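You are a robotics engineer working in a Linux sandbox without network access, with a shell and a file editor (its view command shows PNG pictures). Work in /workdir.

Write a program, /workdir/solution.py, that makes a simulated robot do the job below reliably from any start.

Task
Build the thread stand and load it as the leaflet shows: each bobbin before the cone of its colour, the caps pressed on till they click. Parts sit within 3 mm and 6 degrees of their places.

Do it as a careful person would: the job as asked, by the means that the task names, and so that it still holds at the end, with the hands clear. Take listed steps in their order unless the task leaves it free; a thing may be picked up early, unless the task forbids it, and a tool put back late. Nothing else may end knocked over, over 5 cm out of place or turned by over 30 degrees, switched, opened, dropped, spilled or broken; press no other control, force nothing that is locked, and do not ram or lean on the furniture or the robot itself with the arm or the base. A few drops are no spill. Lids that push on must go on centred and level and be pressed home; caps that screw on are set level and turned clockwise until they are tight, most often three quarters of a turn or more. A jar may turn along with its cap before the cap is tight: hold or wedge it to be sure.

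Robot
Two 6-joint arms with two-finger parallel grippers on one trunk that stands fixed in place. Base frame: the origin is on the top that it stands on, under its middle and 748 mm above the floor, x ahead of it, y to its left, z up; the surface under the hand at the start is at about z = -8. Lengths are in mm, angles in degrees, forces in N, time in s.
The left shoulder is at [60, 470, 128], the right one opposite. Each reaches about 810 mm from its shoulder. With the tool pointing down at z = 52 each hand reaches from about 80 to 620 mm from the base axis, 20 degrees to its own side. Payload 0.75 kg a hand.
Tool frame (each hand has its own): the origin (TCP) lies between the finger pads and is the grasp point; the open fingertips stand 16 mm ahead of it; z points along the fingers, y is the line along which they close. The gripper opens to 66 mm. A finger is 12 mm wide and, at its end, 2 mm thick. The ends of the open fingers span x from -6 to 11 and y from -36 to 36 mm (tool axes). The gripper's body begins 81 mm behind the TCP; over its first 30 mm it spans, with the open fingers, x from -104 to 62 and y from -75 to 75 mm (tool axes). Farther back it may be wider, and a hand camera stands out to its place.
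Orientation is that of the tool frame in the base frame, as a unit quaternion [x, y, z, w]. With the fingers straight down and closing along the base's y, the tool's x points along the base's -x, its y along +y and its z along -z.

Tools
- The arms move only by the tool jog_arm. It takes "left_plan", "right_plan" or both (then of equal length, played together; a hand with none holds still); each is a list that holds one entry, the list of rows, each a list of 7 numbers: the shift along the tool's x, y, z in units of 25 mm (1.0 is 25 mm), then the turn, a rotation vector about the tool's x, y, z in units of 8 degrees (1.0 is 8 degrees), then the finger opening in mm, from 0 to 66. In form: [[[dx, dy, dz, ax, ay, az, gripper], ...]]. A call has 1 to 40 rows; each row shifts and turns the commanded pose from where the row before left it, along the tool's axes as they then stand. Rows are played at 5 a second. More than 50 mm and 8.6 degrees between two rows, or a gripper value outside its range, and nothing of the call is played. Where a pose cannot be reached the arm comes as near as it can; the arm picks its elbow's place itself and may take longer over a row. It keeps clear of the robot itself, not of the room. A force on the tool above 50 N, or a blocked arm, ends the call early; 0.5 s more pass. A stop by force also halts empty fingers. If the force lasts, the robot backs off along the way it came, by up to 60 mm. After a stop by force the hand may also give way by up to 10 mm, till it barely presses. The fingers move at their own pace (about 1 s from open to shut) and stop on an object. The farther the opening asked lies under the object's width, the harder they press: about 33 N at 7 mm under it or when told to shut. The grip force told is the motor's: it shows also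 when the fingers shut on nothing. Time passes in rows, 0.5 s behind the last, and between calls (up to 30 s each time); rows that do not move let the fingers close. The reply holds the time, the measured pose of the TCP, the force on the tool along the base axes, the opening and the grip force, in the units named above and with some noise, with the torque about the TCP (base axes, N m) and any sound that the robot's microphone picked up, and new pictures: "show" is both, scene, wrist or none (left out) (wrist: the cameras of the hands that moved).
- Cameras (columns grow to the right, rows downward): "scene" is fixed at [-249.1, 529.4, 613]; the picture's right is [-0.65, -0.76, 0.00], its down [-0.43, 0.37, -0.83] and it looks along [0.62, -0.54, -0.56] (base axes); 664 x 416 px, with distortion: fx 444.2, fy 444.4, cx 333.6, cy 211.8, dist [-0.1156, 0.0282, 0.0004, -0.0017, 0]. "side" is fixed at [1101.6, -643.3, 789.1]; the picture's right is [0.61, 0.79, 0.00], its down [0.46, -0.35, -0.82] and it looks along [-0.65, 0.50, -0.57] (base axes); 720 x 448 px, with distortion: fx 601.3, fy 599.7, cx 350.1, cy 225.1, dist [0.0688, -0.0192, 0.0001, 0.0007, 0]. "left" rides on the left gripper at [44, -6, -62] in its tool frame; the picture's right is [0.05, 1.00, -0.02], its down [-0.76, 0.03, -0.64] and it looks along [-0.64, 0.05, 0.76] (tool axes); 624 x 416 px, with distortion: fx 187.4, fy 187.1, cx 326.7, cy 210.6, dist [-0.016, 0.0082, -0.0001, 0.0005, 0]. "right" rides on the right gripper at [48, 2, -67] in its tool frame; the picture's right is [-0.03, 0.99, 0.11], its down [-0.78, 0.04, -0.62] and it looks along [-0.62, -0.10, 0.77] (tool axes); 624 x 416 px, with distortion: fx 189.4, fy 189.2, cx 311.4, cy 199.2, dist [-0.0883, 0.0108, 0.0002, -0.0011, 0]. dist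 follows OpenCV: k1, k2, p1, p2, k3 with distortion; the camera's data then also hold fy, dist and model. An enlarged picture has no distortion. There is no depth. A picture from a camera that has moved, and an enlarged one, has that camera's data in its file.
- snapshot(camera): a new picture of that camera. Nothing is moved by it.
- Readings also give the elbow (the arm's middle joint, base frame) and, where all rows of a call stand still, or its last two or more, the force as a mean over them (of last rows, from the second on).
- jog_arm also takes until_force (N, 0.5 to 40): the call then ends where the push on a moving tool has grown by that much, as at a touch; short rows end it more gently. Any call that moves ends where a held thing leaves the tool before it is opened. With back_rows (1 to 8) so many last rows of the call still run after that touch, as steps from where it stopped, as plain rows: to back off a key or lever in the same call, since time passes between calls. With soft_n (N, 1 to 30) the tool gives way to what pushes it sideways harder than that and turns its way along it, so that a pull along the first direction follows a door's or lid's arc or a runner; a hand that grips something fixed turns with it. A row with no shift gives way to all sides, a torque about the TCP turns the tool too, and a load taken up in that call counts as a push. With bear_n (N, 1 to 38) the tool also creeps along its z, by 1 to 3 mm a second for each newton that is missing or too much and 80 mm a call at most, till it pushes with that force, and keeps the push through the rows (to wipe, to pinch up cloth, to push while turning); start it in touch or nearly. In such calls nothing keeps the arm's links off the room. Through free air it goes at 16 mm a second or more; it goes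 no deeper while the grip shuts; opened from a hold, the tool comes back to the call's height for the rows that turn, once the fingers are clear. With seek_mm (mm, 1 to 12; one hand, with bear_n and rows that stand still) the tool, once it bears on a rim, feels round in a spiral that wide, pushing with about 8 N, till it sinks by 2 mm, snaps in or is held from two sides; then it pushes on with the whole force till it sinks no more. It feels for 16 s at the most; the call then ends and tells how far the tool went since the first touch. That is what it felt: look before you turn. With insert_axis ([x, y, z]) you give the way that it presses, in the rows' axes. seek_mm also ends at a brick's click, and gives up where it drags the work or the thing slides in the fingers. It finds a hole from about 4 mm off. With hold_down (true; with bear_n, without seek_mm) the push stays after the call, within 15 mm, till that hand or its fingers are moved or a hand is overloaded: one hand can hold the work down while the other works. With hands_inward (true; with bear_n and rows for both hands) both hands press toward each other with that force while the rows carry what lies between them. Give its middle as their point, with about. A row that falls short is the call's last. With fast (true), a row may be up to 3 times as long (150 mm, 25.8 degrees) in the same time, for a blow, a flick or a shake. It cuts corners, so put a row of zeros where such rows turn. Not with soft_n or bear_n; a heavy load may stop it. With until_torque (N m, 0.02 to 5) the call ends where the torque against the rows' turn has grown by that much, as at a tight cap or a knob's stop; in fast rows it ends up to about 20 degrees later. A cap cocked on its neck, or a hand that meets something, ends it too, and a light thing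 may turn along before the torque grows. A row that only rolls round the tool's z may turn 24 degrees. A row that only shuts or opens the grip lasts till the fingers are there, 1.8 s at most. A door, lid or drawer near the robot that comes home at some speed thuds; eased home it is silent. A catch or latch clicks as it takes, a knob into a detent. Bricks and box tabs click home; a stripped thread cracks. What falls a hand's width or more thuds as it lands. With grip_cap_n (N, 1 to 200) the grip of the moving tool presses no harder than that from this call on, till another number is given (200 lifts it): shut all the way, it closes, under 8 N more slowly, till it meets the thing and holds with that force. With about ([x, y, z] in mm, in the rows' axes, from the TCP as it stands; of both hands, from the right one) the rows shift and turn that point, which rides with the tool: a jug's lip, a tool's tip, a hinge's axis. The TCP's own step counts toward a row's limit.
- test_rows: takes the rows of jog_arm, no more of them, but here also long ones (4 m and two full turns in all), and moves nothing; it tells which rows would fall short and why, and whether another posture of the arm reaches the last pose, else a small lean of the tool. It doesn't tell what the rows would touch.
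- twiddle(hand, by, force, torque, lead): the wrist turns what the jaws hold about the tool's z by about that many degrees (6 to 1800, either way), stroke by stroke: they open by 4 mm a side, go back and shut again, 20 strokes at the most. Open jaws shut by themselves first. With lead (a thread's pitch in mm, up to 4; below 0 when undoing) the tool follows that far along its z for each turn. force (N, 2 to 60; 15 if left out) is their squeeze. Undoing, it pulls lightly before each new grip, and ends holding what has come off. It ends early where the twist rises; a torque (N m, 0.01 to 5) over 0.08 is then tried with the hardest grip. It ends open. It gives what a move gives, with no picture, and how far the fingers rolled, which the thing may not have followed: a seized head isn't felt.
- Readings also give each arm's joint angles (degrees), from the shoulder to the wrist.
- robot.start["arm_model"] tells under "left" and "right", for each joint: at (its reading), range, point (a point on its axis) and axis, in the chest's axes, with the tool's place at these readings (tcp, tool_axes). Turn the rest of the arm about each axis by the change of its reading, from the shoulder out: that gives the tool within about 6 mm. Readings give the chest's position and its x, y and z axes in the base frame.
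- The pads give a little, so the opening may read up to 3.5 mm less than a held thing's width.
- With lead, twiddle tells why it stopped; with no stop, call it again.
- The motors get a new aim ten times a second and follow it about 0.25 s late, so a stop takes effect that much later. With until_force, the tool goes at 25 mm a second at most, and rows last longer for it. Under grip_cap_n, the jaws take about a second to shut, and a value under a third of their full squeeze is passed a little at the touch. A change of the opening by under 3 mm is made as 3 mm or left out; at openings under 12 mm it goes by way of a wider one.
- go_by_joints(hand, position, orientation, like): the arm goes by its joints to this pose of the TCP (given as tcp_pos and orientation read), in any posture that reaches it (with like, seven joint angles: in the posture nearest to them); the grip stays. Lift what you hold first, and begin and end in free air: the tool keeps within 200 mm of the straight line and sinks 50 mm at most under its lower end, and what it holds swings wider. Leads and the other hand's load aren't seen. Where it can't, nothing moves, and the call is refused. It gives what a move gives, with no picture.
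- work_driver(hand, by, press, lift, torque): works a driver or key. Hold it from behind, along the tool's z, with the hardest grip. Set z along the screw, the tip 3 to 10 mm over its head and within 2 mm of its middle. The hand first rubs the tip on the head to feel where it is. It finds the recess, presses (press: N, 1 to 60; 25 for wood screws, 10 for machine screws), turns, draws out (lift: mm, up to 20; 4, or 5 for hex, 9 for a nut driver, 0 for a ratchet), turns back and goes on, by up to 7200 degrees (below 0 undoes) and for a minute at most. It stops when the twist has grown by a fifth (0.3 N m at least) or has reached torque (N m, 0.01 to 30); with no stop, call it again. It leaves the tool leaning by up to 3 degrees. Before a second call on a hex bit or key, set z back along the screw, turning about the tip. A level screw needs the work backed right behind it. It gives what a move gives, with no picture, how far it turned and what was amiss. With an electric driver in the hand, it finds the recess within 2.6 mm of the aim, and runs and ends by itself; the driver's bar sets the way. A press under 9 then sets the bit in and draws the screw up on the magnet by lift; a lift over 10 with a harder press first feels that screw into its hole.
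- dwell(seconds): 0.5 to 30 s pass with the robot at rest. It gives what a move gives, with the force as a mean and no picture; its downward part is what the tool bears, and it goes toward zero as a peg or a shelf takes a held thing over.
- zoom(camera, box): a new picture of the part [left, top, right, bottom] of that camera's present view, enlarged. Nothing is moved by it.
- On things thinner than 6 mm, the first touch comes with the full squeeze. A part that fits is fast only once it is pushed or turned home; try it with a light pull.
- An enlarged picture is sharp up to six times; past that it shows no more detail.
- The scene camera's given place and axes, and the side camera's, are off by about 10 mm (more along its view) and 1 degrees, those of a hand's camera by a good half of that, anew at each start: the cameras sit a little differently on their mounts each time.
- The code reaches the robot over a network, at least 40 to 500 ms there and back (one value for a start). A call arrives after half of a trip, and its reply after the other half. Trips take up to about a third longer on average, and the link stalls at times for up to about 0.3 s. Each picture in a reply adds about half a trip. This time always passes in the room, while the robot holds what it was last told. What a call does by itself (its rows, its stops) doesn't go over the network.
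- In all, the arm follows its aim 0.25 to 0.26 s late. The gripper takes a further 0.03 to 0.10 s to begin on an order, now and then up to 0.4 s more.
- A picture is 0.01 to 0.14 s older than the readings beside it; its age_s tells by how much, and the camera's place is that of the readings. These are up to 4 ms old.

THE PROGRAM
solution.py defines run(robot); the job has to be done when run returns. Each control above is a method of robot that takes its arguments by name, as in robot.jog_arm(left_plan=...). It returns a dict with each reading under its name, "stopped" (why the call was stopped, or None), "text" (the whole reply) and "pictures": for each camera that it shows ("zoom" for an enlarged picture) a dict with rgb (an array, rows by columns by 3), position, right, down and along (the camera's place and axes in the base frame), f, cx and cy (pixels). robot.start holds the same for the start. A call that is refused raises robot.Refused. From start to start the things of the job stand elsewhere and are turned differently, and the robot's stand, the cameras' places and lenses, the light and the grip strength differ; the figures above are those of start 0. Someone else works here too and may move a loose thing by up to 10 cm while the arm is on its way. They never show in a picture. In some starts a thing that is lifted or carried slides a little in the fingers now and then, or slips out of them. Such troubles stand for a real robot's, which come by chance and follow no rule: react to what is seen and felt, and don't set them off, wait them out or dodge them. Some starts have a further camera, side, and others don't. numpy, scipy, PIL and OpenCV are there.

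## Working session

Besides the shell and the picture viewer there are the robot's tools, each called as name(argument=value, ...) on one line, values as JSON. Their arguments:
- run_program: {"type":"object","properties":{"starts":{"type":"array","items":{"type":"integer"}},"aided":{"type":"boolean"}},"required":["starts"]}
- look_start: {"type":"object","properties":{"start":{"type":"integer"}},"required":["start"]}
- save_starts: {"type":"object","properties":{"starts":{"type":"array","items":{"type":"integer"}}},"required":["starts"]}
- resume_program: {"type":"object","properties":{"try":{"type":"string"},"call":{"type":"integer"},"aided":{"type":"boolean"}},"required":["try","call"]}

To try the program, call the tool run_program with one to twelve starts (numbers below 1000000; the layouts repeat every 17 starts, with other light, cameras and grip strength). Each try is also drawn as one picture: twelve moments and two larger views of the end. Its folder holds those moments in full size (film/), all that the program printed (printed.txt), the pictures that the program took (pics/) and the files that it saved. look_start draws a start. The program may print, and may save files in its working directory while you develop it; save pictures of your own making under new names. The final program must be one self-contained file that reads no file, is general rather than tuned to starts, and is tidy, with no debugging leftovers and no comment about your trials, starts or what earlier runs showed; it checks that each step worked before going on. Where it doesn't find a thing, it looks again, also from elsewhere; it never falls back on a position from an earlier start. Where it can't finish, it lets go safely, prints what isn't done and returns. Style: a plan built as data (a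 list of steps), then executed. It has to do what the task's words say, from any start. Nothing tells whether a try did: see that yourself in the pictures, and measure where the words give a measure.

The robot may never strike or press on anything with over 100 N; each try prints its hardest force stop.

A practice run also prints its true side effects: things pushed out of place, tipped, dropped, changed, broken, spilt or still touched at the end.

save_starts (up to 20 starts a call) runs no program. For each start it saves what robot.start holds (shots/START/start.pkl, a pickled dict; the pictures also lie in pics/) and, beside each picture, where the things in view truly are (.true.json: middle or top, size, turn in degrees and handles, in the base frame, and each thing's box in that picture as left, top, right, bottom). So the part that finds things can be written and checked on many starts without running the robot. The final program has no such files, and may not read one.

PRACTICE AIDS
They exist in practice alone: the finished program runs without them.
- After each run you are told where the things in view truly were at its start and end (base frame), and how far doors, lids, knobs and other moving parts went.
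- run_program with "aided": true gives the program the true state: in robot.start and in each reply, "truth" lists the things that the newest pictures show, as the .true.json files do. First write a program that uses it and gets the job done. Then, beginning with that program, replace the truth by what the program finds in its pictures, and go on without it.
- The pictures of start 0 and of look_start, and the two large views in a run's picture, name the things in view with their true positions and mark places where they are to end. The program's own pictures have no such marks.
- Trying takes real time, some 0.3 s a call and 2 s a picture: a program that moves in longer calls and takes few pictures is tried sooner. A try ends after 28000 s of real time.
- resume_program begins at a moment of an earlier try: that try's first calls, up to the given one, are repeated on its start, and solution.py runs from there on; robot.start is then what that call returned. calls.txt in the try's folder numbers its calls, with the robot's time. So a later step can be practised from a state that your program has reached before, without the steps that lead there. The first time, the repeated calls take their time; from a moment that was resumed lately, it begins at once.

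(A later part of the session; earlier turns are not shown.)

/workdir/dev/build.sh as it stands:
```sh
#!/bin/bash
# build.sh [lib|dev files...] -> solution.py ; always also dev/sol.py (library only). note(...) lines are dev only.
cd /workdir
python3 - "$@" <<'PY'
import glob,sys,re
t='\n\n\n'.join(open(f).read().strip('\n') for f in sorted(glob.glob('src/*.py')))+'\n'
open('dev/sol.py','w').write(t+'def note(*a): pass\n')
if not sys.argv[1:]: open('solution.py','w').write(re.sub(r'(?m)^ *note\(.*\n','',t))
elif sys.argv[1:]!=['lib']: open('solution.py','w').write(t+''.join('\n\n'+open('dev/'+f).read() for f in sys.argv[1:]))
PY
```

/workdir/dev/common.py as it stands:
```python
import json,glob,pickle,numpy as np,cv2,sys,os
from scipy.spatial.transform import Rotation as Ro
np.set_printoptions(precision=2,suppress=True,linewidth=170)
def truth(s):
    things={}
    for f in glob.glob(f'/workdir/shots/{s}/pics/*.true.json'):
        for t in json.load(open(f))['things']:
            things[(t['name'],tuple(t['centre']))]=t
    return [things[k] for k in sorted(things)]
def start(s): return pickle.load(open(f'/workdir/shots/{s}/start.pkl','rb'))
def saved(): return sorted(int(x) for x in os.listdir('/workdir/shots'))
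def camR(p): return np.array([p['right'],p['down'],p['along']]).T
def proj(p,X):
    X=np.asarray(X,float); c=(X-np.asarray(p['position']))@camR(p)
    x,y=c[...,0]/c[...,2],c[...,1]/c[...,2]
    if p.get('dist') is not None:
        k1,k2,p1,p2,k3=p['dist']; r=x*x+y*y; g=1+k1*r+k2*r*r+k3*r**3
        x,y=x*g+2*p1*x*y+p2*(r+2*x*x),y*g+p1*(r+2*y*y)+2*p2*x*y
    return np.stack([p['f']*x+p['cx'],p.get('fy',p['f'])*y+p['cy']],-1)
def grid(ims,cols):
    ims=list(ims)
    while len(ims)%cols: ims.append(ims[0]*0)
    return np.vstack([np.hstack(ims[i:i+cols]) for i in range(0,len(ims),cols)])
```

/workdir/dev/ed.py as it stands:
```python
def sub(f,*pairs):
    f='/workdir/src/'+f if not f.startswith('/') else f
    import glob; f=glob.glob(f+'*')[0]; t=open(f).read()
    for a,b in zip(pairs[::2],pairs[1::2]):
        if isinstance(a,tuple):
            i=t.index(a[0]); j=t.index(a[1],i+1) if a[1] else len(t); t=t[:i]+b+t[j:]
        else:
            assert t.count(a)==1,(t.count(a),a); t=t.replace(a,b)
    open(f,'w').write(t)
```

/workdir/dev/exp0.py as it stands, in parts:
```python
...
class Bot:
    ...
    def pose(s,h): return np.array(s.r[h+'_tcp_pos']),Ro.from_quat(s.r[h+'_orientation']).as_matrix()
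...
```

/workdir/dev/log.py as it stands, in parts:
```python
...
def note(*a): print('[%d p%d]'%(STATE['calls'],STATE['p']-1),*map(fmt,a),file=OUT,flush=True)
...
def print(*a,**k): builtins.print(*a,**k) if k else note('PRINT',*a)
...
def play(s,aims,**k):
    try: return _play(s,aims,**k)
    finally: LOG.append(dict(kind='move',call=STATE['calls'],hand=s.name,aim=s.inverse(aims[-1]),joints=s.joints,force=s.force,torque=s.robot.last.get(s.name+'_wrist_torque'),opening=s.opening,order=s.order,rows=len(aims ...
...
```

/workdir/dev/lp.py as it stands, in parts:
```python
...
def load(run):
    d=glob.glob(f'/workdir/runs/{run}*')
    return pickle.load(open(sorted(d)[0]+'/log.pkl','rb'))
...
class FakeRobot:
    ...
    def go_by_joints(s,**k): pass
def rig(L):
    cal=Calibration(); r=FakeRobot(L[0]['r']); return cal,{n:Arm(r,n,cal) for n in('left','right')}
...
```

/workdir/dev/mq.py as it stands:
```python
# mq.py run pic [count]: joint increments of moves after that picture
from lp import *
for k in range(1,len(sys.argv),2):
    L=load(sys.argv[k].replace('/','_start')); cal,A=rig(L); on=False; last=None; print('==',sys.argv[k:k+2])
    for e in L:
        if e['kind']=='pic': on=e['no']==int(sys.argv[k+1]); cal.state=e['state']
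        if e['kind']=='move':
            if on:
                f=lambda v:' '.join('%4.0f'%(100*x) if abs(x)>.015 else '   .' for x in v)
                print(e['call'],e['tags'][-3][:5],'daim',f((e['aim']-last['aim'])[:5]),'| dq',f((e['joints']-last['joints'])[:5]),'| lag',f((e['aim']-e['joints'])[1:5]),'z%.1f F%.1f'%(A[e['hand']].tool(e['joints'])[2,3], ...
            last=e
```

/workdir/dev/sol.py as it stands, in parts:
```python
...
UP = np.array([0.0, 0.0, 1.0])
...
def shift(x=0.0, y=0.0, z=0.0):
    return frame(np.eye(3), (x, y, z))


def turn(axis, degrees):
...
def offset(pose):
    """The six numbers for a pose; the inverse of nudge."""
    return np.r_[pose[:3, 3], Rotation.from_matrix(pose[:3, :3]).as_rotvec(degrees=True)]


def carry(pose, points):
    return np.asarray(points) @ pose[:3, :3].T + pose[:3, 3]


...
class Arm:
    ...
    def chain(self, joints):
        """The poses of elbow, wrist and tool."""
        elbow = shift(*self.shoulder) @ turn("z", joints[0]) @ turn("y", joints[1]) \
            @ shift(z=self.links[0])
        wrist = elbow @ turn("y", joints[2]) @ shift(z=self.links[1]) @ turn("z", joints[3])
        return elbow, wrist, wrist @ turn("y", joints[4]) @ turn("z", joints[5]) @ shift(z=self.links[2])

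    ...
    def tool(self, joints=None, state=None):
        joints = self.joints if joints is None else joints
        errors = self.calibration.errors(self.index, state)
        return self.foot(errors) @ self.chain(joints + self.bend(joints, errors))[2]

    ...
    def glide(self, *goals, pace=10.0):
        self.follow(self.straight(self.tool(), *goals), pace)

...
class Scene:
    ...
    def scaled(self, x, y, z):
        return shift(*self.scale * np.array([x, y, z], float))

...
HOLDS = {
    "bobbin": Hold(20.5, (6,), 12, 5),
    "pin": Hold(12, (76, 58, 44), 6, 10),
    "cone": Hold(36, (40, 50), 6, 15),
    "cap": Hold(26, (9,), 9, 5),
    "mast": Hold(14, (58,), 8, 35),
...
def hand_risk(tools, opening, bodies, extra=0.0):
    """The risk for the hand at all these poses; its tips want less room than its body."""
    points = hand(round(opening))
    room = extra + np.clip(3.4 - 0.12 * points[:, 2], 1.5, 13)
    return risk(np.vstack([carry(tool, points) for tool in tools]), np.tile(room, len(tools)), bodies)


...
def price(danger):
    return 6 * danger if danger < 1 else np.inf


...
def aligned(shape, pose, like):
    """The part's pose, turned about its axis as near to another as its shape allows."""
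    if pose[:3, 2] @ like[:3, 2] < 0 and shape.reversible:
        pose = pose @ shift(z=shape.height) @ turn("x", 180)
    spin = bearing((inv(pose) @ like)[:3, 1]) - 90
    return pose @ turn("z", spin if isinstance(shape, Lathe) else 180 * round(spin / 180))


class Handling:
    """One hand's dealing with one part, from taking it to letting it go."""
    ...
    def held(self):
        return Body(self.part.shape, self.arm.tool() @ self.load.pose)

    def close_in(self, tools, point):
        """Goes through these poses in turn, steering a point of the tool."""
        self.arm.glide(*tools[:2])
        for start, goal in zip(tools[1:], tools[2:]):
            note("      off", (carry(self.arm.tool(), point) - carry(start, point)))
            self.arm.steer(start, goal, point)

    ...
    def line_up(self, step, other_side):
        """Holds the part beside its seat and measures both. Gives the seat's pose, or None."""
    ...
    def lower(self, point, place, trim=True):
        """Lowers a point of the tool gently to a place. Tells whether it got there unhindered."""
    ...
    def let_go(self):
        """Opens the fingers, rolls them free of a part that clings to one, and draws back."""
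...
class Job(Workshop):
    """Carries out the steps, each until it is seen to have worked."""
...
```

```bash
cd /workdir && grep -c "seek_mm\|bear_n" runs/*/solution.py | grep -v ":0" ; head -c 600 runs/019_start121/calls.txt; cd dev; python3 mq.py 019/121 58 019/121 62 019/121 80
```

```text
1 0.8 s go_by_joints
2 1.6 s go_by_joints
3 5.9 s jog_arm
4 6.0 s zoom
5 10.9 s jog_arm
6 11.0 s zoom
7 18.4 s jog_arm
8 18.5 s zoom
9 24.5 s jog_arm
10 24.6 s zoom
11 30.1 s jog_arm
12 30.2 s zoom
13 38.6 s jog_arm
14 38.7 s zoom
15 46.6 s jog_arm
16 50.6 s jog_arm
17 50.7 s zoom
18 55.8 s jog_arm
19 55.9 s zoom
20 63.3 s jog_arm
21 63.4 s zoom
22 69.4 s jog_arm
23 69.5 s zoom
24 75.3 s jog_arm
25 75.4 s zoom
26 84.0 s jog_arm
27 84.1 s zoom
28 90.4 s jog_arm
29 90.5 s zoom
30 99.2 s jog_arm
31 102.4 s jog_arm
32 102.5 s zoom
33 105.2 s jog_arm
34 105.3 s zoom
35 108.0 s jog_arm
36 108.0 s zo== ['019/121', '58']
292 glide daim  421   -7  169 -336 -245 | dq  395   19  131 -298 -206 | lag  -13  -37  -37   10 z64.3 F1.5
293 poise daim    .   49    .   -6  -26 | dq    3   35    .    .  -34 | lag    .  -36  -43   17 z61.5 F1.8
294 poise daim    .   33    .  -11    . | dq   14   67    2  -32   24 | lag  -33  -38  -21   -7 z55.9 F0.6
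295 poise daim    .    .    .  -12  -22 | dq    3    .    .  -24  -14 | lag  -32  -39   -8  -15 z56.0 F1.3
296 poise daim    .    .    .    .  -13 | dq    .    .    .    .    . | lag  -32  -39   -8  -28 z56.0 F0.5
297 poise daim    .    .    .    .  -13 | dq    5    .    .    .    . | lag  -32  -39   -8  -40 z56.0 F1.1
298 poise daim    .    .    .   -7  -13 | dq   -2   17   -2    5  -30 | lag  -48  -37  -21  -23 z54.8 F8.5
299 poise daim    .    .    .   -8   15 | dq   -2   -9   16    5  -22 | lag  -39  -53  -34   15 z54.8 F2.7
300 poise daim    .    .    .   -9   16 | dq    2    8  -11   -5   19 | lag  -47  -42  -38   12 z54.7 F3.0
301 poise daim    .    .    .   -9   13 | dq    3   -8   13   -5   11 | lag  -39  -55  -41   15 z54.7 F0.1
302 poise daim    .    .    .  -10  -12 | dq    .   -2    3  -17   -6 | lag  -37  -58  -34    9 z54.7 F1.5
303 poise daim    .    .    .    7  -10 | dq   -2    .    .    .    . | lag  -36  -59  -27    . z54.7 F0.4
304 poise daim    .    .    .   10  -11 | dq    .    .    .    .    . | lag  -36  -59  -18  -11 z54.7 F0.5
305 poise daim    .    .    .   10  -11 | dq   -2    3   -5   18    7 | lag  -39  -55  -26  -28 z54.7 F1.0
306 poise daim    .    .    .    .  -11 | dq    .    .    .    .   -2 | lag  -40  -55  -26  -38 z54.6 F0.3
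307 poise daim    .    .    .    .  -11 | dq    .   -3    8    .  -31 | lag  -37  -63  -25  -18 z54.5 F1.4
308 lower daim    .   37    .    .    . | dq    6    3   -7  -12   10 | lag   -3  -56  -13  -28 z54.6 F3.5
309 lower daim    .   37    .    .    . | dq   -2    8   -9    5   11 | lag   26  -47  -18  -39 z54.4 F7.5
310 glide daim   24 -236 -230   -5  370 | dq    8  -37 -178  -11  313 | lag -173  -99  -12   18 z65.7 F-3.4
311 trave daim  297 -116  213   49 -142 | dq  286 -115  131   47 -113 | lag -175  -17  -10  -11 z68.4 F-0.6
== ['019/121', '62']
339 glide daim  339  159  267  -77 -245 | dq  319   27  211  -86 -241 | lag  -13  -22    9  -19 z64.1 F1.6
340 poise daim    .   49    .   17  -32 | dq   -6   52   -5   43  -28 | lag  -16  -17  -17  -22 z60.1 F1.7
341 poise daim    .    .    .   -8  -21 | dq    .    7   -3    .   -4 | lag  -23  -14  -24  -40 z59.7 F1.6
342 poise daim    .    .    .   -9  -16 | dq   15   -5   25  -33  -44 | lag  -17  -39    .  -11 z59.1 F1.4
343 poise daim    .    .    .  -13   -8 | dq    3   -2    4   -7  -12 | lag  -16  -43   -7   -7 z59.1 F1.6
344 poise daim    .    .    .  -13    . | dq    .    .   -2    .    . | lag  -17  -41  -20   -8 z59.1 F1.7
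345 poise daim    .    .    .  -12    . | dq    .    .    .    .    . | lag  -17  -41  -32   -8 z59.1 F0.2
346 poise daim    .    .    .  -12    . | dq    .    4   14   -5  -27 | lag  -20  -55  -39   19 z58.2 F0.8
347 poise daim    .    .    .  -10    9 | dq   -3    5    .    7    5 | lag  -25  -55  -56   24 z57.8 F2.7
348 poise daim    .    .    .  -10    6 | dq    .   -5    8  -69   30 | lag  -20  -63    3    . z57.7 F0.2
349 poise daim    .    .    .   36  -28 | dq    3    .   -2    4  -13 | lag  -20  -61   36  -15 z57.9 F0.9
350 poise daim    .    .    .   33  -17 | dq   -4    5   -5   70   -8 | lag  -25  -56   -2  -24 z57.7 F0.8
351 poise daim    .    .    .  -15   -7 | dq   -3   -5    2  -12  -16 | lag  -20  -58   -5  -15 z58.1 F1.0
352 lower daim    .   37    .    .    . | dq    2    9    5    4  -30 | lag    8  -63   -9   15 z57.2 F1.9
353 lower daim    .   37    .    .    . | dq    .   17    5  -12  -17 | lag   27  -68    3   32 z55.6 F4.1
354 lower daim    .   37    .    .    . | dq    .   16  -28    .   38 | lag   47  -40    .   -6 z55.6 F7.2
355 glide daim   14 -339 -233  -24  349 | dq    2 -129 -188    .  359 | lag -162  -85  -21  -16 z74.6 F-2.6
356 trave daim  307  -65  203   -2 -112 | dq  284  -37  100  -11  -96 | lag -190   18  -12  -32 z72.5 F-0.5
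== ['019/121', '80']
462 glide daim -243   13  102  156 -126 | dq -236   10  -18  132  -54 | lag -164   24   -4  -61 z114.2 F1.7
463 poise daim    .   36    .   16  -24 | dq    .   -8   84    9  -86 | lag -119  -59    3    . z110.8 F1.6
464 poise daim    .   36    .   13  -16 | dq    3    2    .    7    5 | lag  -86  -59    9  -20 z110.5 F-0.1
465 poise daim    .   36    .    .  -19 | dq   -3   -4   38    .  -61 | lag  -46  -97    8   22 z109.2 F2.1
466 poise daim    .   36    .    6    5 | dq    .   -8   48   11  -34 | lag   -2 -144    2   61 z107.5 F1.5
467 poise daim    .   36    .   -5   -5 | dq   -3   78  -55   10   62 | lag  -44  -89  -13   -7 z101.6 F-1.2
468 poise daim    .    .    .   -6  -16 | dq    3   28  -64   -8   46 | lag  -72  -25  -11  -68 z102.1 F0.8
469 poise daim    .    .    .   -6   -9 | dq    .   -7   19  -18  -31 | lag  -65  -43    .  -46 z102.1 F0.1
470 poise daim    .    .    .   10    6 | dq   -3   -8    9   34  -25 | lag  -57  -52  -24  -15 z102.8 F1.5
471 poise daim    .    .    .  -12   19 | dq    .   21    5   -2    . | lag  -78  -57  -33    5 z100.1 F1.6
472 poise daim    .    .    .  -12   16 | dq    .  -15   35  -27   -5 | lag  -63  -92  -18   26 z99.5 F-0.8
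473 poise daim    .    .    .    8   -6 | dq    .    .    .    .    . | lag  -63  -92  -10   20 z99.5 F-1.4
474 poise daim    .    .    .    8   -6 | dq    .    5  -14   25   19 | lag  -68  -78  -26   -5 z99.6 F-1.2
475 poise daim    .    .    .  -12  -11 | dq   -2    .   -2   -2    2 | lag  -68  -76  -36  -19 z99.6 F-0.7
476 poise daim    .    .    .   -9  -12 | dq    2    2  -45   -9   37 | lag  -70  -31  -36  -67 z101.9 F-1.8
477 poise daim    .    .    .   -5   -9 | dq   -2  -14   25   -3  -26 | lag  -56  -56  -38  -50 z102.2 F-0.8
478 lower daim    .   27    .    .    . | dq    2   19  -18   -7  -60 | lag  -48  -38  -30   10 z102.2 F2.2
479 lower daim    .   27    .    .    . | dq    .    2   58   -7  -50 | lag  -24  -95  -23   60 z98.8 F2.9
480 glide daim   -9 -160 -344   27  315 | dq   -5  -14 -420   18  414 | lag -170  -20  -14  -39 z122.4 F-0.9
481 trave daim -214  -59  180   83  -72 | dq -214    .  170   68  -77 | lag -229  -10    .  -34 z111.9 F0.3
```

```bash
cd /workdir/dev && cat > nz.py <<'E'
from lp import *
np.set_printoptions(precision=2,suppress=True,linewidth=170)
for run in ('019_start119','019_start121','019_start122','019_start131'):
    L=load(run); cal,A=rig(L); last={}; D=[];G=[]; seqs=[]; cur=[]
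    for e in L:
        if e['kind']=='pic': cal.state=e['state']
        if e['kind']!='move': continue
        a=A[e['hand']]; p=last.get(e['hand']); last[e['hand']]=e
        if p is None: continue
        T0,T1=a.chain(p['joints'])[2],a.chain(e['joints'])[2]; G0,G1=a.chain(p['aim'])[2],a.chain(e['aim'])[2]
        R=turn('z',e['joints'][0])[:3,:3]
        f=lambda X,Y:np.r_[(Y[:3,3]-X[:3,3])@R,Rotation.from_matrix(Y[:3,:3]@X[:3,:3].T).as_rotvec(degrees=True)@R]
        if 'poise' in e['tags'] and abs(e['aim']-p['aim'])[1]<.01 and 'poise' in p['tags']:
            D.append(np.r_[f(T0,T1),f(G0,G1),e['joints']-p['joints']]); cur.append(f(G1,T1))
        else:
            if len(cur)>5: seqs.append(np.array(cur))
            cur=[]
        if e['tags'][-1]=='grip' and 'click_home' in e['tags']: G.append(f(T0,T1))
    D=np.array(D); print(run,len(D),'dT',D[:,:6].std(0),'dAim',D[:,6:12].std(0),'dq',D[:,12:].std(0))
    print('  corr dq1,dq2,dq4',np.corrcoef(D[:,[13,14,16]].T)[[0,0,1],[1,2,2]])
    print('  variogram',[np.vstack([s[k:]-s[:-k] for s in seqs if len(s)>k]).std(0)[:3] for k in (1,2,4,8)])
    print('  still',np.array(G)[:,:3].round(1).tolist())
E
python3 nz.py
```

```text
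019_start119 310 dT [0.77 0.7  0.8  0.22 0.24 0.1 ] dAim [0.54 0.45 0.21 0.15 0.17 0.05] dq [0.04 0.07 0.18 0.26 0.28 0.17]
  corr dq1,dq2,dq4 [-0.62  0.32 -0.54]
  variogram [array([0.63, 0.52, 0.58]), array([0.98, 0.74, 0.83]), array([1.26, 0.94, 1.05]), array([1.21, 1.02, 1.54])]
  still [[-0.3, -0.2, -1.6], [-0.0, -0.1, -0.0], [0.0, -0.0, -0.1], [0.0, 0.0, 0.0]]
019_start121 415 dT [0.8  0.64 0.67 0.2  0.24 0.08] dAim [0.54 0.44 0.17 0.14 0.16 0.04] dq [0.03 0.08 0.15 0.22 0.26 0.11]
  corr dq1,dq2,dq4 [-0.64  0.28 -0.45]
  variogram [array([0.64, 0.51, 0.57]), array([0.98, 0.78, 0.81]), array([1.25, 0.99, 1.03]), array([1.26, 1.04, 1.15])]
  still [[0.6, -0.7, -0.1], [-0.3, 0.2, -0.5], [0.0, -0.0, -0.5]]
019_start122 267 dT [0.89 0.56 0.82 0.18 0.27 0.1 ] dAim [0.55 0.41 0.24 0.13 0.17 0.04] dq [0.03 0.07 0.19 0.2  0.31 0.12]
  corr dq1,dq2,dq4 [-0.65  0.25 -0.51]
  variogram [array([0.65, 0.46, 0.71]), array([0.96, 0.72, 0.9 ]), array([1.2 , 0.96, 1.16]), array([1.23, 1.08, 1.39])]
  still [[-0.9, -0.2, -4.1], [-0.1, 0.3, 0.0], [0.1, -0.1, 0.0], [-0.2, 0.1, -0.9]]
019_start131 351 dT [0.95 0.6  0.8  0.19 0.28 0.07] dAim [0.55 0.43 0.17 0.13 0.16 0.03] dq [0.03 0.07 0.17 0.2  0.29 0.08]
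  corr dq1,dq2,dq4 [-0.58  0.15 -0.35]
  variogram [array([0.73, 0.46, 0.59]), array([1.01, 0.71, 0.76]), array([1.18, 0.99, 0.9 ]), array([1.02, 0.84, 1.  ])]
  still [[-0.2, -0.5, -0.3], [0.2, -0.0, -0.4], [-0.3, -0.3, -0.8], [0.6, -0.0, 0.1]]
```

```bash
cd /workdir && ls dev; diff runs/018_start134/solution.py runs/015_start134/solution.py | grep '^<' | tail -50 | cut -c1-220; cat runs/019_start126/o.txt | sed -n 1,60p | cut -c1-150
```

```text
ba0.pkl
ba0.py
ba1.py
ba2.py
build.sh
cal.py
col.pkl
common.py
dims.py
dims2.py
e1.py
e2.py
e3.py
ed.py
exp0.py
fing0.py
fing1.py
fr.py
log.py
lp.py
m1.py
m2.py
m3.py
m4.py
mont.py
mq.py
mv.py
nz.py
pk.py
s.py
sol.py
survey.py
t1.py
t10.py
t2.py
t3.py
t4.py
t5.py
t6.py
t7.py
t8.py
t9.py
v.py
v2.py
< import numpy as np, cv2
<     def tilt(r):
<         T=[x for x in r.get('truth',[]) if 'green thread' in x['name']]
<         return T[0]['tilt'] if T else -1
<     def jog(rows,show=False,**k):
<         r=robot.jog_arm(left_plan=[rows],**(dict(show='scene') if show else {}),**k); return r
<     def w(x,show=False,**k): return jog([[0,0,0,0,0,0,x]]*2,show,**k)
<     def free():
<         w(28); jog([[0,0,.1,0,0,0,28]]*8); r=w(34,True); jog([[0,0,-.1,0,0,0,34]]*8); return '(free %d z%.0f)'%(tilt(r),r['left_tcp_pos'][2])
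<     o=str(tilt(w(34,True)))
<     w(28); jog([[0,0,0,0,0,1,28]]*3+[[0,0,0,0,0,-1,28]]*6+[[0,0,0,0,0,1,28]]*3,about=[3.5,0,9]); t=tilt(w(34,True)); o+=' roll %d '%t
<     if t>2: o+=free()
<     print(o)
<     for cap,sign in((200,1),(10,-1)):
<         o='cap %d: '%cap
<         for k in range(40):
<             r=jog([[0,0,0,0,0,sign*.15,34]]+[[0,0,0,0,0,0,0]]*8,about=[3.5,0,9],grip_cap_n=cap); t=tilt(w(34,True))
<             o+=' %.1f/%d'%(r['left_width'],t)
<             if t>20: break
<             if t>3: o+=free()
<         print(o,r['left_grasp_force'])
[14 p5] calibrated left 6 [328.3 -7.3 20.0 2.6] [0.1 0.5 -0.2 -1.7 2.3 0.4]
[27 p11] calibrated right 6 [335.9 -5.5 19.8 3.4] [2.5 0.2 -0.1 -6.3 -0.2 2.7]
[29 p12] leaflet 0.95 0.98 170 [0.1 0.7 1.9 0.3 1.3 0.3]
[29 p12] leaflet ['red', 'yellow', 'green', 'blue']
[47 p20] found teal bar 0.83 0.83 [-119.7 0.3 -20.7] 1.00
[47 p20] found yellow bobbin 0.95 0.95 [-102.8 -293.0 -20.7] 1.00
[47 p20] found yellow cone 0.94 0.94 [-1.6 -201.7 -20.8] 1.00
[47 p20] found blue cone 0.93 0.93 [-20.4 -286.2 -20.7] 1.00
[47 p20] found red cone 0.93 0.93 [75.0 -203.0 -20.8] 1.00
[47 p20] found grey pin 0.93 0.93 [12.2 202.5 -18.6] 1.00
[47 p20] found red bobbin 0.91 0.91 [-137.4 -187.5 -20.7] 1.00
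[47 p20] found green bobbin 0.90 0.90 [-37.0 -323.6 -20.8] 1.00
[47 p20] found green cone 0.89 0.89 [69.3 -265.0 -20.6] 1.00
[47 p20] found grey cap 0.89 0.89 [-56.9 245.9 -20.7] 1.00
[47 p20] found grey cap 0.88 0.88 [-95.5 379.7 -26.4] 1.00
[47 p20] found grey pin 0.87 0.87 [73.3 263.8 -18.7] 1.00
[47 p20] found grey cap 0.87 0.87 [-120.4 249.4 -20.7] 1.00
[47 p20] found steel mast 0.85 0.85 [43.6 322.4 -18.9] 1.00
[47 p20] found grey pin 0.85 0.85 [73.9 202.4 -18.8] 1.00
[47 p20] found grey cap 0.83 0.83 [-109.1 326.4 -20.8] 1.00
[47 p20] found blue bobbin 0.83 0.83 [-92.6 -214.8 -20.8] 1.00
[50 p21] found grey pin 0.79 0.84 [-32.0 311.2 -6.3] -0.12
[53 p22] pick red bobbin right 0.31 0.93 [-0.1 -0.2 1.3] tilt 15.00 True
[54 p22]       off [-0.2 -0.2 -0.3]
[55 p22]       off [-0.8 0.1 0.2]
[56 p22]   at [-0.6 -0.1 -0.0]
[61 p24]   load 0.88 102 [-0.9 0.3 -0.5 -0.1 0.5 0.1]
[61 p24]   target 0.93 41 [-0.2 0.0 -0.1] stand True [-0.2 0.3 -0.0]
[64 p24]     poise 2 4.62 [0.1 -0.0] [-0.4 -1.4 0.0]
[69 p24]   peck [-0.5 -0.7 -4.7] 1.40 0.85
[74 p25]   load 0.89 102 [0.0 0.1 0.3 -0.2 -0.1 0.0]
[74 p25]   miss [-0.2 0.5 1.1] 0.93
[74 p25]    press 10 4.00 [-0.2 0.5 1.1]
[76 p25]   home [-0.0 1.1 1.4] False
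[78 p26]   free [-1.0 -0.5 2.0] 0.64
[81 p27]   sits red bobbin None 0.94 [0.2 1.0 1.0 -0.2 0.1 0.0]
[83 p28] pick yellow bobbin right 0.01 0.95 [0.5 -0.1 1.6] tilt 5.00 True
[84 p28]       off [1.6 0.6 1.4]
[85 p28]       off [-0.0 -0.1 -0.4]
[86 p28]   at [-0.5 0.0 -0.3]
[91 p30]   load 0.96 104 [-0.6 0.1 0.0 -0.6 0.8 0.0]
[91 p30]   target 0.85 42 [-0.0 0.2 -0.1] stand True [0.5 0.3 -0.1]
[105 p30]     poise 13 -0.06 [-0.1 -0.4] [0.3 -0.2 -0.2]
[108 p30]   peck [-0.5 -0.4 -7.8] 0.20 1.37
[113 p31]   load 0.96 104 [0.0 0.2 0.2 0.1 -0.7 -0.0]
[113 p31]   miss [-0.1 0.4 1.2] 0.76
[113 p31]    press 10 6.40 [-0.1 0.4 1.2]
[115 p31]   home [-0.1 0.5 1.3] False
[117 p32]   free [-1.0 0.0 2.0] 0.65
[120 p33]   sits yellow bobbin None 0.92 [-0.1 0.9 1.4 0.2 -0.1 0.0]
[122 p34] pick green bobbin right 0.12 0.94 [0.3 -0.4 1.7] tilt 5.00 True
[123 p34]       off [1.6 -0.2 0.6]
[124 p34]       off [-0.2 0.3 0.6]
[125 p34]   at [-0.5 0.1 -0.7]
[130 p36]   load 0.93 104 [-0.6 -0.1 -0.6 -1.0 0.4 0.0]
[130 p36]   target 0.86 42 [-0.1 0.1 0.0] stand True [-0.2 0.2 -0.0]
[141 p36]     poise 10 1.45 [0.1 0.1] [0.7 1.1 1.2]
[143 p36]   peck [-0.3 -0.3 -3.5] 0.40 0.79
[148 p37]   load 0.91 104 [0.1 -0.1 0.1 -0.2 0.1 0.0]
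[148 p37]   miss [0.0 0.0 1.3] 1.54
```

```bash
cd /workdir/dev && python3 - <<'E'
from ed import sub
sub('30','''    def play(self, aims):''','''    def play(self, aims, **options):''','''jog_arm(**{self.name + "_plan": [rows]})''','''jog_arm(**{self.name + "_plan": [rows]}, **options)''',
 '''(offset(inv(a) @ b) / [25, 25, 25, 8, 8, 8]).tolist()''','''(offset(inv(a) @ b) / [25, 25, 25, 8, 8, 8]).round(8).tolist()''')
sub('50','''            return price(hand_risk(way, opening, bodies)), option
''','''            closing = max(hand_risk([tool], width, bodies) for width in np.arange(HOLDS[part.kind].width, opening, 5))
            return price(hand_risk(way, opening, bodies)) + price(closing), option
''')
E
cat > x1.py <<'E'
_bp=build_plan
def build_plan(c):
    p=_bp(c); return [p[0],p[3],p[4],p[11],p[12],p[16],p[17]]
_ts=Job.take_stock
def take_stock(s,v):
    a=s.busy; 
    def rd(): return a.chain(a.joints)[2][:3,3]
    a.glide(shift(z=-15)@a.tool())
    for name,f in (('zero',lambda:a.play([a.aim]*3)),('tiny',lambda:a.play([shift(z=.02)@a.aim,a.aim,a.aim])),('zero',lambda:a.play([a.aim]*3))):
        o=[]
        for k in range(7): p=rd(); f(); o.append(rd()-p)
        note(name,*o)
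    o=[np.array(a.robot.dwell(seconds=1.5)[a.name+'_tcp_pos']) for k in range(6)]
    note('dwell',*np.diff(o,axis=0))
    _ts(s,v)
Job.take_stock=take_stock
def seat(self,step):
    arm,depth=self.arm,step.depth*self.scene.scale
    rng=np.random.default_rng(STATE['calls'])
    for n,r in enumerate((0,2,0,3,2,0,0,0,0)):
        st=self.line_up(step,n%2)
        if st is None: continue
        foot,mouth=self.load.pose[:3,3],carry(st,depth*UP); a=rng.uniform(0,6.28)
        goal=shift(r*np.cos(a),r*np.sin(a))@aligned(self.part.shape,st,self.held.pose)@inv(self.load.pose)
        self.close_in([shift(z=depth+g)@goal for g in (21,12,6,2)],foot)
        p0=carry(arm.tool(),foot)-mouth; t0=STATE['t']; aim0=arm.aim; f0=arm.force
        try: arm.play([arm.aim]*3,bear_n=9,seek_mm=4,insert_axis=(-arm.tool()[2,:3]).tolist())
        except Trouble as t: note('T',t)
        p1=carry(arm.tool(),foot)-mouth
        note('SEEK',step.kind,r,p0,p1,'F',arm.force-f0,'t',STATE['t']-t0)
        z=arm.robot.last; nm=arm.name
        arm.aim=arm.chain(arm.joints+arm.lead.mean(0))[2]
        arm.robot.go_by_joints(hand=nm,position=arm.aim[:3,3].tolist(),orientation=Rotation.from_matrix(arm.aim[:3,:3]).as_quat().tolist(),like=z[nm+'_joint angles'])
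        arm.play([arm.aim])
        note('  sync',carry(arm.tool(),foot)-mouth,arm.force-f0)
        if n>=5 and p1[2]<-4: break
        arm.glide(shift(z=15-p1[2])@arm.tool())
    if depth>40: arm.glide(shift(z=12)@goal,pace=6)
    self.lower(foot,st[:3,3]-UP)
    self.part.seat=self.scene.scaled(*step.seat); self.let_go()
Handling.seat=seat
Handling.click_home=lambda s:True
Job.inspect=lambda s:None
TRIES=2
E
./build.sh log.py x1.py
```

```text
(no output)
```

run_program(starts=[119,121,131,134], aided=true)

```text
start 119: the program ran to its end; ended at 1564 s after 598 calls; force stops 0; side effects: none; picture: runs/020_start119/film.png
truly, at the start (base frame, mm): thread stand base middle [318.0, -11.0, 40.0], turned -85.0 degrees; spool pin middle [274.0, 351.0, 50.0], turned -146.0 degrees; red thread cone middle [414.0, -211.0, 29.0], turned -85.0 degrees; red bobbin middle [262.0, -237.0, 3.0], turned -89.0 degrees; spool pin middle [403.0, 360.0, 50.0], turned -78.0 degrees; yellow thread cone middle [337.0, -218.0, 29.0], turned -85.0 degrees; yellow bobbin middle [287.0, -331.0, 3.0], turned -159.0 degrees; spool pin middle [313.0, 197.0, 47.0], turned 168.0 degrees; green thread cone middle [561.0, -265.0, 24.0], turned -138.0 degrees; green bobbin middle [212.0, -229.0, 3.0], turned -146.0 degrees; spool pin middle [376.0, 203.0, 47.0], turned -118.0 degrees; blue thread cone middle [427.0, -265.0, 29.0], turned -179.0 degrees; blue bobbin middle [417.0, -317.0, 3.0], turned 43.0 degrees; mast rod middle [334.0, 322.0, 48.0], turned -160.0 degrees; thread guide bar middle [198.0, -22.0, 4.0], turned -85.0 degrees; spool cap middle [160.0, 242.0, 7.0], turned 16.0 degrees
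truly, at the end (base frame, mm): thread stand base middle [317.0, -39.0, 40.0], turned -86.0 degrees; spool pin middle [274.0, 351.0, 50.0], turned -146.0 degrees; red thread cone middle [414.0, -211.0, 29.0], turned -85.0 degrees; red bobbin middle [266.0, 59.0, 24.0], turned -91.0 degrees; spool pin middle [403.0, 359.0, 50.0], turned -78.0 degrees; yellow thread cone middle [278.0, -221.0, 29.0], turned -84.0 degrees; yellow bobbin middle [287.0, -331.0, 3.0], turned -159.0 degrees; spool pin middle [313.0, 197.0, 47.0], turned 168.0 degrees; green thread cone middle [561.0, -265.0, 24.0], turned -138.0 degrees; green bobbin middle [212.0, -229.0, 3.0], turned -146.0 degrees; spool pin middle [329.0, -140.0, 52.0], turned -121.0 degrees; blue thread cone middle [328.0, -141.0, 54.0], turned 91.0 degrees; blue bobbin middle [279.0, -143.0, 24.0], turned 85.0 degrees; mast rod middle [367.0, -36.0, 112.0], turned -143.0 degrees; thread guide bar middle [367.0, -36.0, 153.0], turned -86.0 degrees; spool cap middle [160.0, 242.0, 7.0], turned 16.0 degrees

start 121: the program ran to its end; ended at 1552 s after 604 calls; force stops 0; side effects: none; picture: runs/020_start121/film.png
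truly, at the start (base frame, mm): thread stand base middle [367.0, 9.0, 41.0], turned -89.0 degrees; spool pin middle [360.0, 392.0, 41.0], turned 114.0 degrees; red thread cone middle [442.0, -190.0, 31.0], turned -89.0 degrees; red bobbin middle [246.0, -309.0, 6.0], turned 58.0 degrees; spool pin middle [476.0, 377.0, 41.0], turned -175.0 degrees; yellow thread cone middle [368.0, -191.0, 31.0], turned -89.0 degrees; yellow bobbin middle [362.0, -260.0, 6.0], turned 171.0 degrees; spool pin middle [378.0, 209.0, 48.0], turned -46.0 degrees; green thread cone middle [440.0, -299.0, 31.0], turned 120.0 degrees; green bobbin middle [276.0, -203.0, 6.0], turned -80.0 degrees; spool pin middle [438.0, 209.0, 48.0], turned -126.0 degrees; blue thread cone middle [569.0, -255.0, 26.0], turned 41.0 degrees; blue bobbin middle [283.0, -327.0, 6.0], turned 7.0 degrees; mast rod middle [407.0, 327.0, 49.0], turned 127.0 degrees; thread guide bar middle [250.0, 8.0, 7.0], turned -89.0 degrees; spool cap middle [309.0, 324.0, 9.0], turned -4.0 degrees
truly, at the end (base frame, mm): thread stand base middle [354.0, -1.0, 41.0], turned -92.0 degrees; spool pin middle [360.0, 392.0, 41.0], turned 114.0 degrees; red thread cone middle [442.0, -190.0, 31.0], turned -89.0 degrees; red bobbin middle [315.0, 98.0, 26.0], turned 125.0 degrees; spool pin middle [476.0, 377.0, 41.0], turned -175.0 degrees; yellow thread cone middle [368.0, -191.0, 31.0], turned -89.0 degrees; yellow bobbin middle [362.0, -260.0, 6.0], turned 171.0 degrees; spool pin middle [378.0, 209.0, 48.0], turned -46.0 degrees; green thread cone middle [440.0, -299.0, 31.0], turned 120.0 degrees; green bobbin middle [276.0, -203.0, 6.0], turned -80.0 degrees; spool pin middle [357.0, -99.0, 53.0], turned -160.0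 degrees; blue thread cone middle [357.0, -100.0, 55.0], turned 53.0 degrees; blue bobbin middle [309.0, -97.0, 26.0], turned -10.0 degrees; mast rod middle [402.0, -2.0, 111.0], turned 99.0 degrees; thread guide bar middle [403.0, -3.0, 150.0], turned -92.0 degrees; spool cap middle [309.0, 324.0, 9.0], turned -4.0 degrees

start 131: the program ran to its end; ended at 1574 s after 633 calls; force stops 0; side effects: none; picture: runs/020_start131/film.png
truly, at the start (base frame, mm): thread stand base middle [296.0, -3.0, 43.0], turned -90.0 degrees; spool pin middle [304.0, 380.0, 42.0], turned -76.0 degrees; red thread cone middle [372.0, -210.0, 32.0], turned -90.0 degrees; red bobbin middle [511.0, -239.0, 0.0], turned 96.0 degrees; spool pin middle [507.0, 314.0, 6.0], turned -53.0 degrees; yellow thread cone middle [295.0, -210.0, 32.0], turned -90.0 degrees; yellow bobbin middle [155.0, -173.0, 6.0], turned -45.0 degrees; spool pin middle [311.0, 204.0, 49.0], turned 178.0 degrees; green thread cone middle [483.0, -294.0, 26.0], turned 177.0 degrees; green bobbin middle [210.0, -229.0, 6.0], turned -118.0 degrees; spool pin middle [373.0, 204.0, 49.0], turned 101.0 degrees; blue thread cone middle [349.0, -276.0, 32.0], turned 158.0 degrees; blue bobbin middle [346.0, -346.0, 6.0], turned 83.0 degrees; mast rod middle [343.0, 326.0, 50.0], turned 108.0 degrees; thread guide bar middle [175.0, -3.0, 7.0], turned -90.0 degrees; spool cap middle [239.0, 239.0, 9.0], turned -121.0 degrees
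truly, at the end (base frame, mm): thread stand base middle [298.0, -4.0, 43.0], turned -88.0 degrees; spool pin middle [304.0, 380.0, 42.0], turned -76.0 degrees; red thread cone middle [377.0, -208.0, 32.0], turned -90.0 degrees; red bobbin middle [251.0, 95.0, 27.0], turned 141.0 degrees; spool pin middle [507.0, 314.0, 6.0], turned -53.0 degrees; yellow thread cone middle [300.0, -207.0, 32.0], turned -90.0 degrees; yellow bobbin middle [160.0, -170.0, 6.0], turned -45.0 degrees; spool pin middle [316.0, 207.0, 49.0], turned 177.0 degrees; green thread cone middle [483.0, -294.0, 26.0], turned 177.0 degrees; green bobbin middle [215.0, -226.0, 6.0], turned -119.0 degrees; spool pin middle [307.0, -105.0, 55.0], turned 67.0 degrees; blue thread cone middle [308.0, -106.0, 57.0], turned 171.0 degrees; blue bobbin middle [258.0, -107.0, 27.0], turned 84.0 degrees; mast rod middle [348.0, -3.0, 115.0], turned 84.0 degrees; thread guide bar middle [348.0, -3.0, 155.0], turned -88.0 degrees; spool cap middle [307.0, -106.0, 100.0], turned -169.0 degrees

start 134: the program ran to its end; ended at 1495 s after 574 calls; force stops 0; side effects: none; picture: runs/020_start134/film.png
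truly, at the start (base frame, mm): thread stand base middle [373.0, 96.0, 47.0], turned -87.0 degrees; spool pin middle [208.0, 416.0, 52.0], turned -82.0 degrees; red thread cone middle [460.0, -106.0, 37.0], turned -87.0 degrees; red bobbin middle [465.0, -165.0, 11.0], turned 26.0 degrees; spool pin middle [466.0, 485.0, 46.0], turned -92.0 degrees; yellow thread cone middle [383.0, -111.0, 37.0], turned -87.0 degrees; yellow bobbin middle [293.0, -99.0, 11.0], turned -37.0 degrees; spool pin middle [375.0, 304.0, 54.0], turned 6.0 degrees; green thread cone middle [382.0, -179.0, 37.0], turned 61.0 degrees; green bobbin middle [368.0, -244.0, 11.0], turned 42.0 degrees; spool pin middle [437.0, 307.0, 54.0], turned -136.0 degrees; blue thread cone middle [294.0, -242.0, 37.0], turned 141.0 degrees; blue bobbin middle [405.0, -289.0, 5.0], turned 100.0 degrees; mast rod middle [400.0, 427.0, 55.0], turned 90.0 degrees; thread guide bar middle [252.0, 89.0, 12.0], turned -87.0 degrees; spool cap middle [322.0, 484.0, 8.0], turned 33.0 degrees
truly, at the end (base frame, mm): thread stand base middle [368.0, 78.0, 47.0], turned -85.0 degrees; spool pin middle [214.0, 425.0, 52.0], turned -82.0 degrees; red thread cone middle [466.0, -98.0, 37.0], turned -87.0 degrees; red bobbin middle [316.0, 175.0, 32.0], turned -26.0 degrees; yellow thread cone middle [389.0, -102.0, 37.0], turned -87.0 degrees; yellow bobbin middle [298.0, -90.0, 11.0], turned -37.0 degrees; spool pin middle [381.0, 312.0, 54.0], turned 6.0 degrees; green thread cone middle [387.0, -170.0, 37.0], turned 61.0 degrees; green bobbin middle [374.0, -235.0, 11.0], turned 42.0 degrees; spool pin middle [443.0, 316.0, 54.0], turned -136.0 degrees; blue thread cone middle [382.0, -23.0, 62.0], turned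 150.0 degrees; blue bobbin middle [332.0, -26.0, 32.0], turned 88.0 degrees; mast rod middle [418.0, 81.0, 120.0], turned 75.0 degrees; thread guide bar middle [419.0, 81.0, 160.0], turned -84.0 degrees; spool cap middle [322.0, 487.0, 8.0], turned 35.0 degrees; spool cap middle [327.0, 406.0, 14.0], turned -51.0 degrees
```

```bash
cd /workdir; grep -h "zero\|tiny\|dwell" runs/020_start121/o.txt | cut -c1-170; grep -h '!!' runs/020*/o.txt | sed 's/^\[[0-9 p]*\]//; s/-\?[0-9.]\+/N/g' | sort | uniq -c | sort -rn | head -12 | cut -c1-330; python3 - <<'E'
import re,glob,numpy as np
num=lambda s:[float(x) for x in re.findall(r'-?\d+\.?\d*',s)]
for f in sorted(glob.glob('/workdir/runs/020*/o.txt')):
    o=f[-9:-6]
    for l in open(f):
        if ' pick ' in l: o+='\n  '+l.split()[4]
        if 'SEEK' in l:
            v=num(l.split('SEEK')[1]); o+=' %.1f>%s%.0f'%(np.hypot(v[1],v[2]),'IN' if v[6]<-3 and np.hypot(v[4],v[5])<5 else 'x%.0f,'%np.hypot(v[4],v[5]),v[6])
        if 'TROUBLE' in l: o+=' T'
    print(o)
E
```

```text
[37 p12] zero [0.0 0.0 -0.1] [0.0 0.0 0.0] [0.0 0.0 0.0] [0.0 0.0 0.0] [0.0 0.0 0.0] [0.0 0.0 0.0] [0.0 0.0 0.0]
[44 p12] tiny [0.0 0.0 0.0] [0.0 0.0 0.0] [-0.0 -0.0 -0.0] [0.0 0.0 0.0] [0.0 0.0 0.0] [0.0 0.0 0.0] [0.0 0.0 0.0]
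[51 p12] zero [0.0 0.0 0.0] [0.0 0.0 0.0] [0.0 0.0 0.0] [0.0 0.0 0.0] [0.0 0.0 0.0] [0.0 0.0 0.0] [0.0 0.0 0.0]
[57 p12] dwell [0.0 0.0 0.0] [0.0 0.0 0.0] [0.0 0.0 -0.1] [0.0 0.0 0.0] [0.0 0.0 0.0]
     47     !! ['the left tool went since the first touch: [N, N, N]']
     40     !! ['the right tool went since the first touch: [N, N, N]']
     33     !! ['the left tool went since the first touch: [N, N, N]', 'stopped in row N (left hand): it sank and bears again, or is held from two sides; the commanded pose is now the measured one']
     24     !! ['the right tool went since the first touch: [N, N, N]', 'stopped in row N (right hand): it sank and bears again, or is held from two sides; the commanded pose is now the measured one']
119
  bobbin 0.1>x10,-12 0.5>IN-13 3.0>IN-12 3.0>IN-12 0.6>x6,-12
  bobbin 0.6>IN-12 2.7>x12,-12 0.5>IN-12 2.6>x13,-11 0.7>IN-11
  pin 1.0>IN-17 2.3>IN-13 0.5>IN-12 1.2>IN-15 2.4>x6,-13 0.6>IN-16
  cone 1.0>IN-76 2.5>x6,-7 2.6>IN-77 2.7>x5,1 0.8>IN-77
  cap 0.8>IN-12 1.6>IN-11 0.4>IN-11 2.7>IN-10 2.2>IN-11 0.6>IN-11
  mast 0.8>IN-20 2.4>IN-20 0.7>IN-20 3.8>x6,-22 2.0>x7,-20 1.1>IN-22
  bar 0.4>IN-16 2.3>x6,1 0.7>IN-14 3.3>x4,0 2.2>IN-16 0.4>IN-17
121
  bobbin 0.7>IN-12 2.1>IN-11 0.7>IN-11 3.5>IN-12 0.9>IN-11 0.3>IN-11
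  bobbin 1.1>IN-12 2.5>IN-11 0.5>IN-12 3.3>IN-11 1.7>IN-12 0.6>x5,-11
  pin 1.5>IN-13 2.4>x5,-13 0.9>IN-13 2.6>IN-14 3.1>x4,-0 0.9>IN-12
  cone 0.7>IN-74 2.2>IN-74 1.1>IN-72 2.5>IN-73 1.6>IN-74 0.6>IN-74
  cap 1.0>IN-10 3.0>x7,1 1.6>IN-10 3.8>x2,0 1.9>IN-10 1.0>IN-10
  mast 0.5>IN-22 2.9>IN-21 1.4>IN-22 2.7>IN-21 3.6>IN-21 0.1>IN-22
  bar 0.6>IN-13 0.9>x3,3 1.8>IN-14 1.1>IN-12
131
  bobbin
  bobbin 0.9>IN-8 0.7>IN-12 2.7>IN-12 2.7>IN-12 0.8>IN-12
  bobbin 0.1>IN-10 2.0>IN-12 0.7>IN-12 3.9>IN-12 1.7>IN-12 0.9>IN-12
  pin 1.1>x7,-13 2.5>IN-13 0.6>IN-13 2.3>x3,-2 1.7>IN-13 1.8>x7,-1 0.4>IN-13
  cone 0.1>IN-77 2.0>IN-77 0.9>IN-76 2.7>IN-77 2.4>IN-77 0.0>IN-76
  cap 0.7>IN-9 1.7>IN-11 1.4>IN-10 3.9>x6,0 2.2>IN-10 0.9>IN-10
  mast 0.1>IN-22 2.4>x6,-24 0.9>IN-23 2.9>IN-22 1.9>IN-23 0.7>x5,-13
  bar 1.0>x6,-13 2.1>x2,-0 0.0>IN-15 2.6>x5,2 2.1>IN-14 0.7>IN-15
134
  bobbin 0.5>IN-6 1.4>IN-13 3.3>x6,-12 1.9>x2,1 0.2>IN-12
  bobbin 0.6>IN-12 2.4>IN-12 0.5>IN-12 2.8>IN-12 2.0>x6,-12 0.8>x6,-12
  pin 0.7>x9,-15 1.1>IN-14 3.2>x5,-2 1.9>x5,-2 0.7>x7,-16
  cone 0.4>IN-63 2.1>IN-62 0.4>IN-64 3.0>IN-77 2.4>IN-76 0.9>IN-77
  cap 0.7>IN-11 1.8>IN-11 0.5>IN-11 3.2>x4,0 1.4>IN-11 1.1>IN-12
  mast 0.3>IN-24 1.0>IN-7 0.1>x6,-26 2.9>IN-6 0.5>x8,-26
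  bar 0.2>IN-15 2.0>x2,2 0.3>IN-15
```

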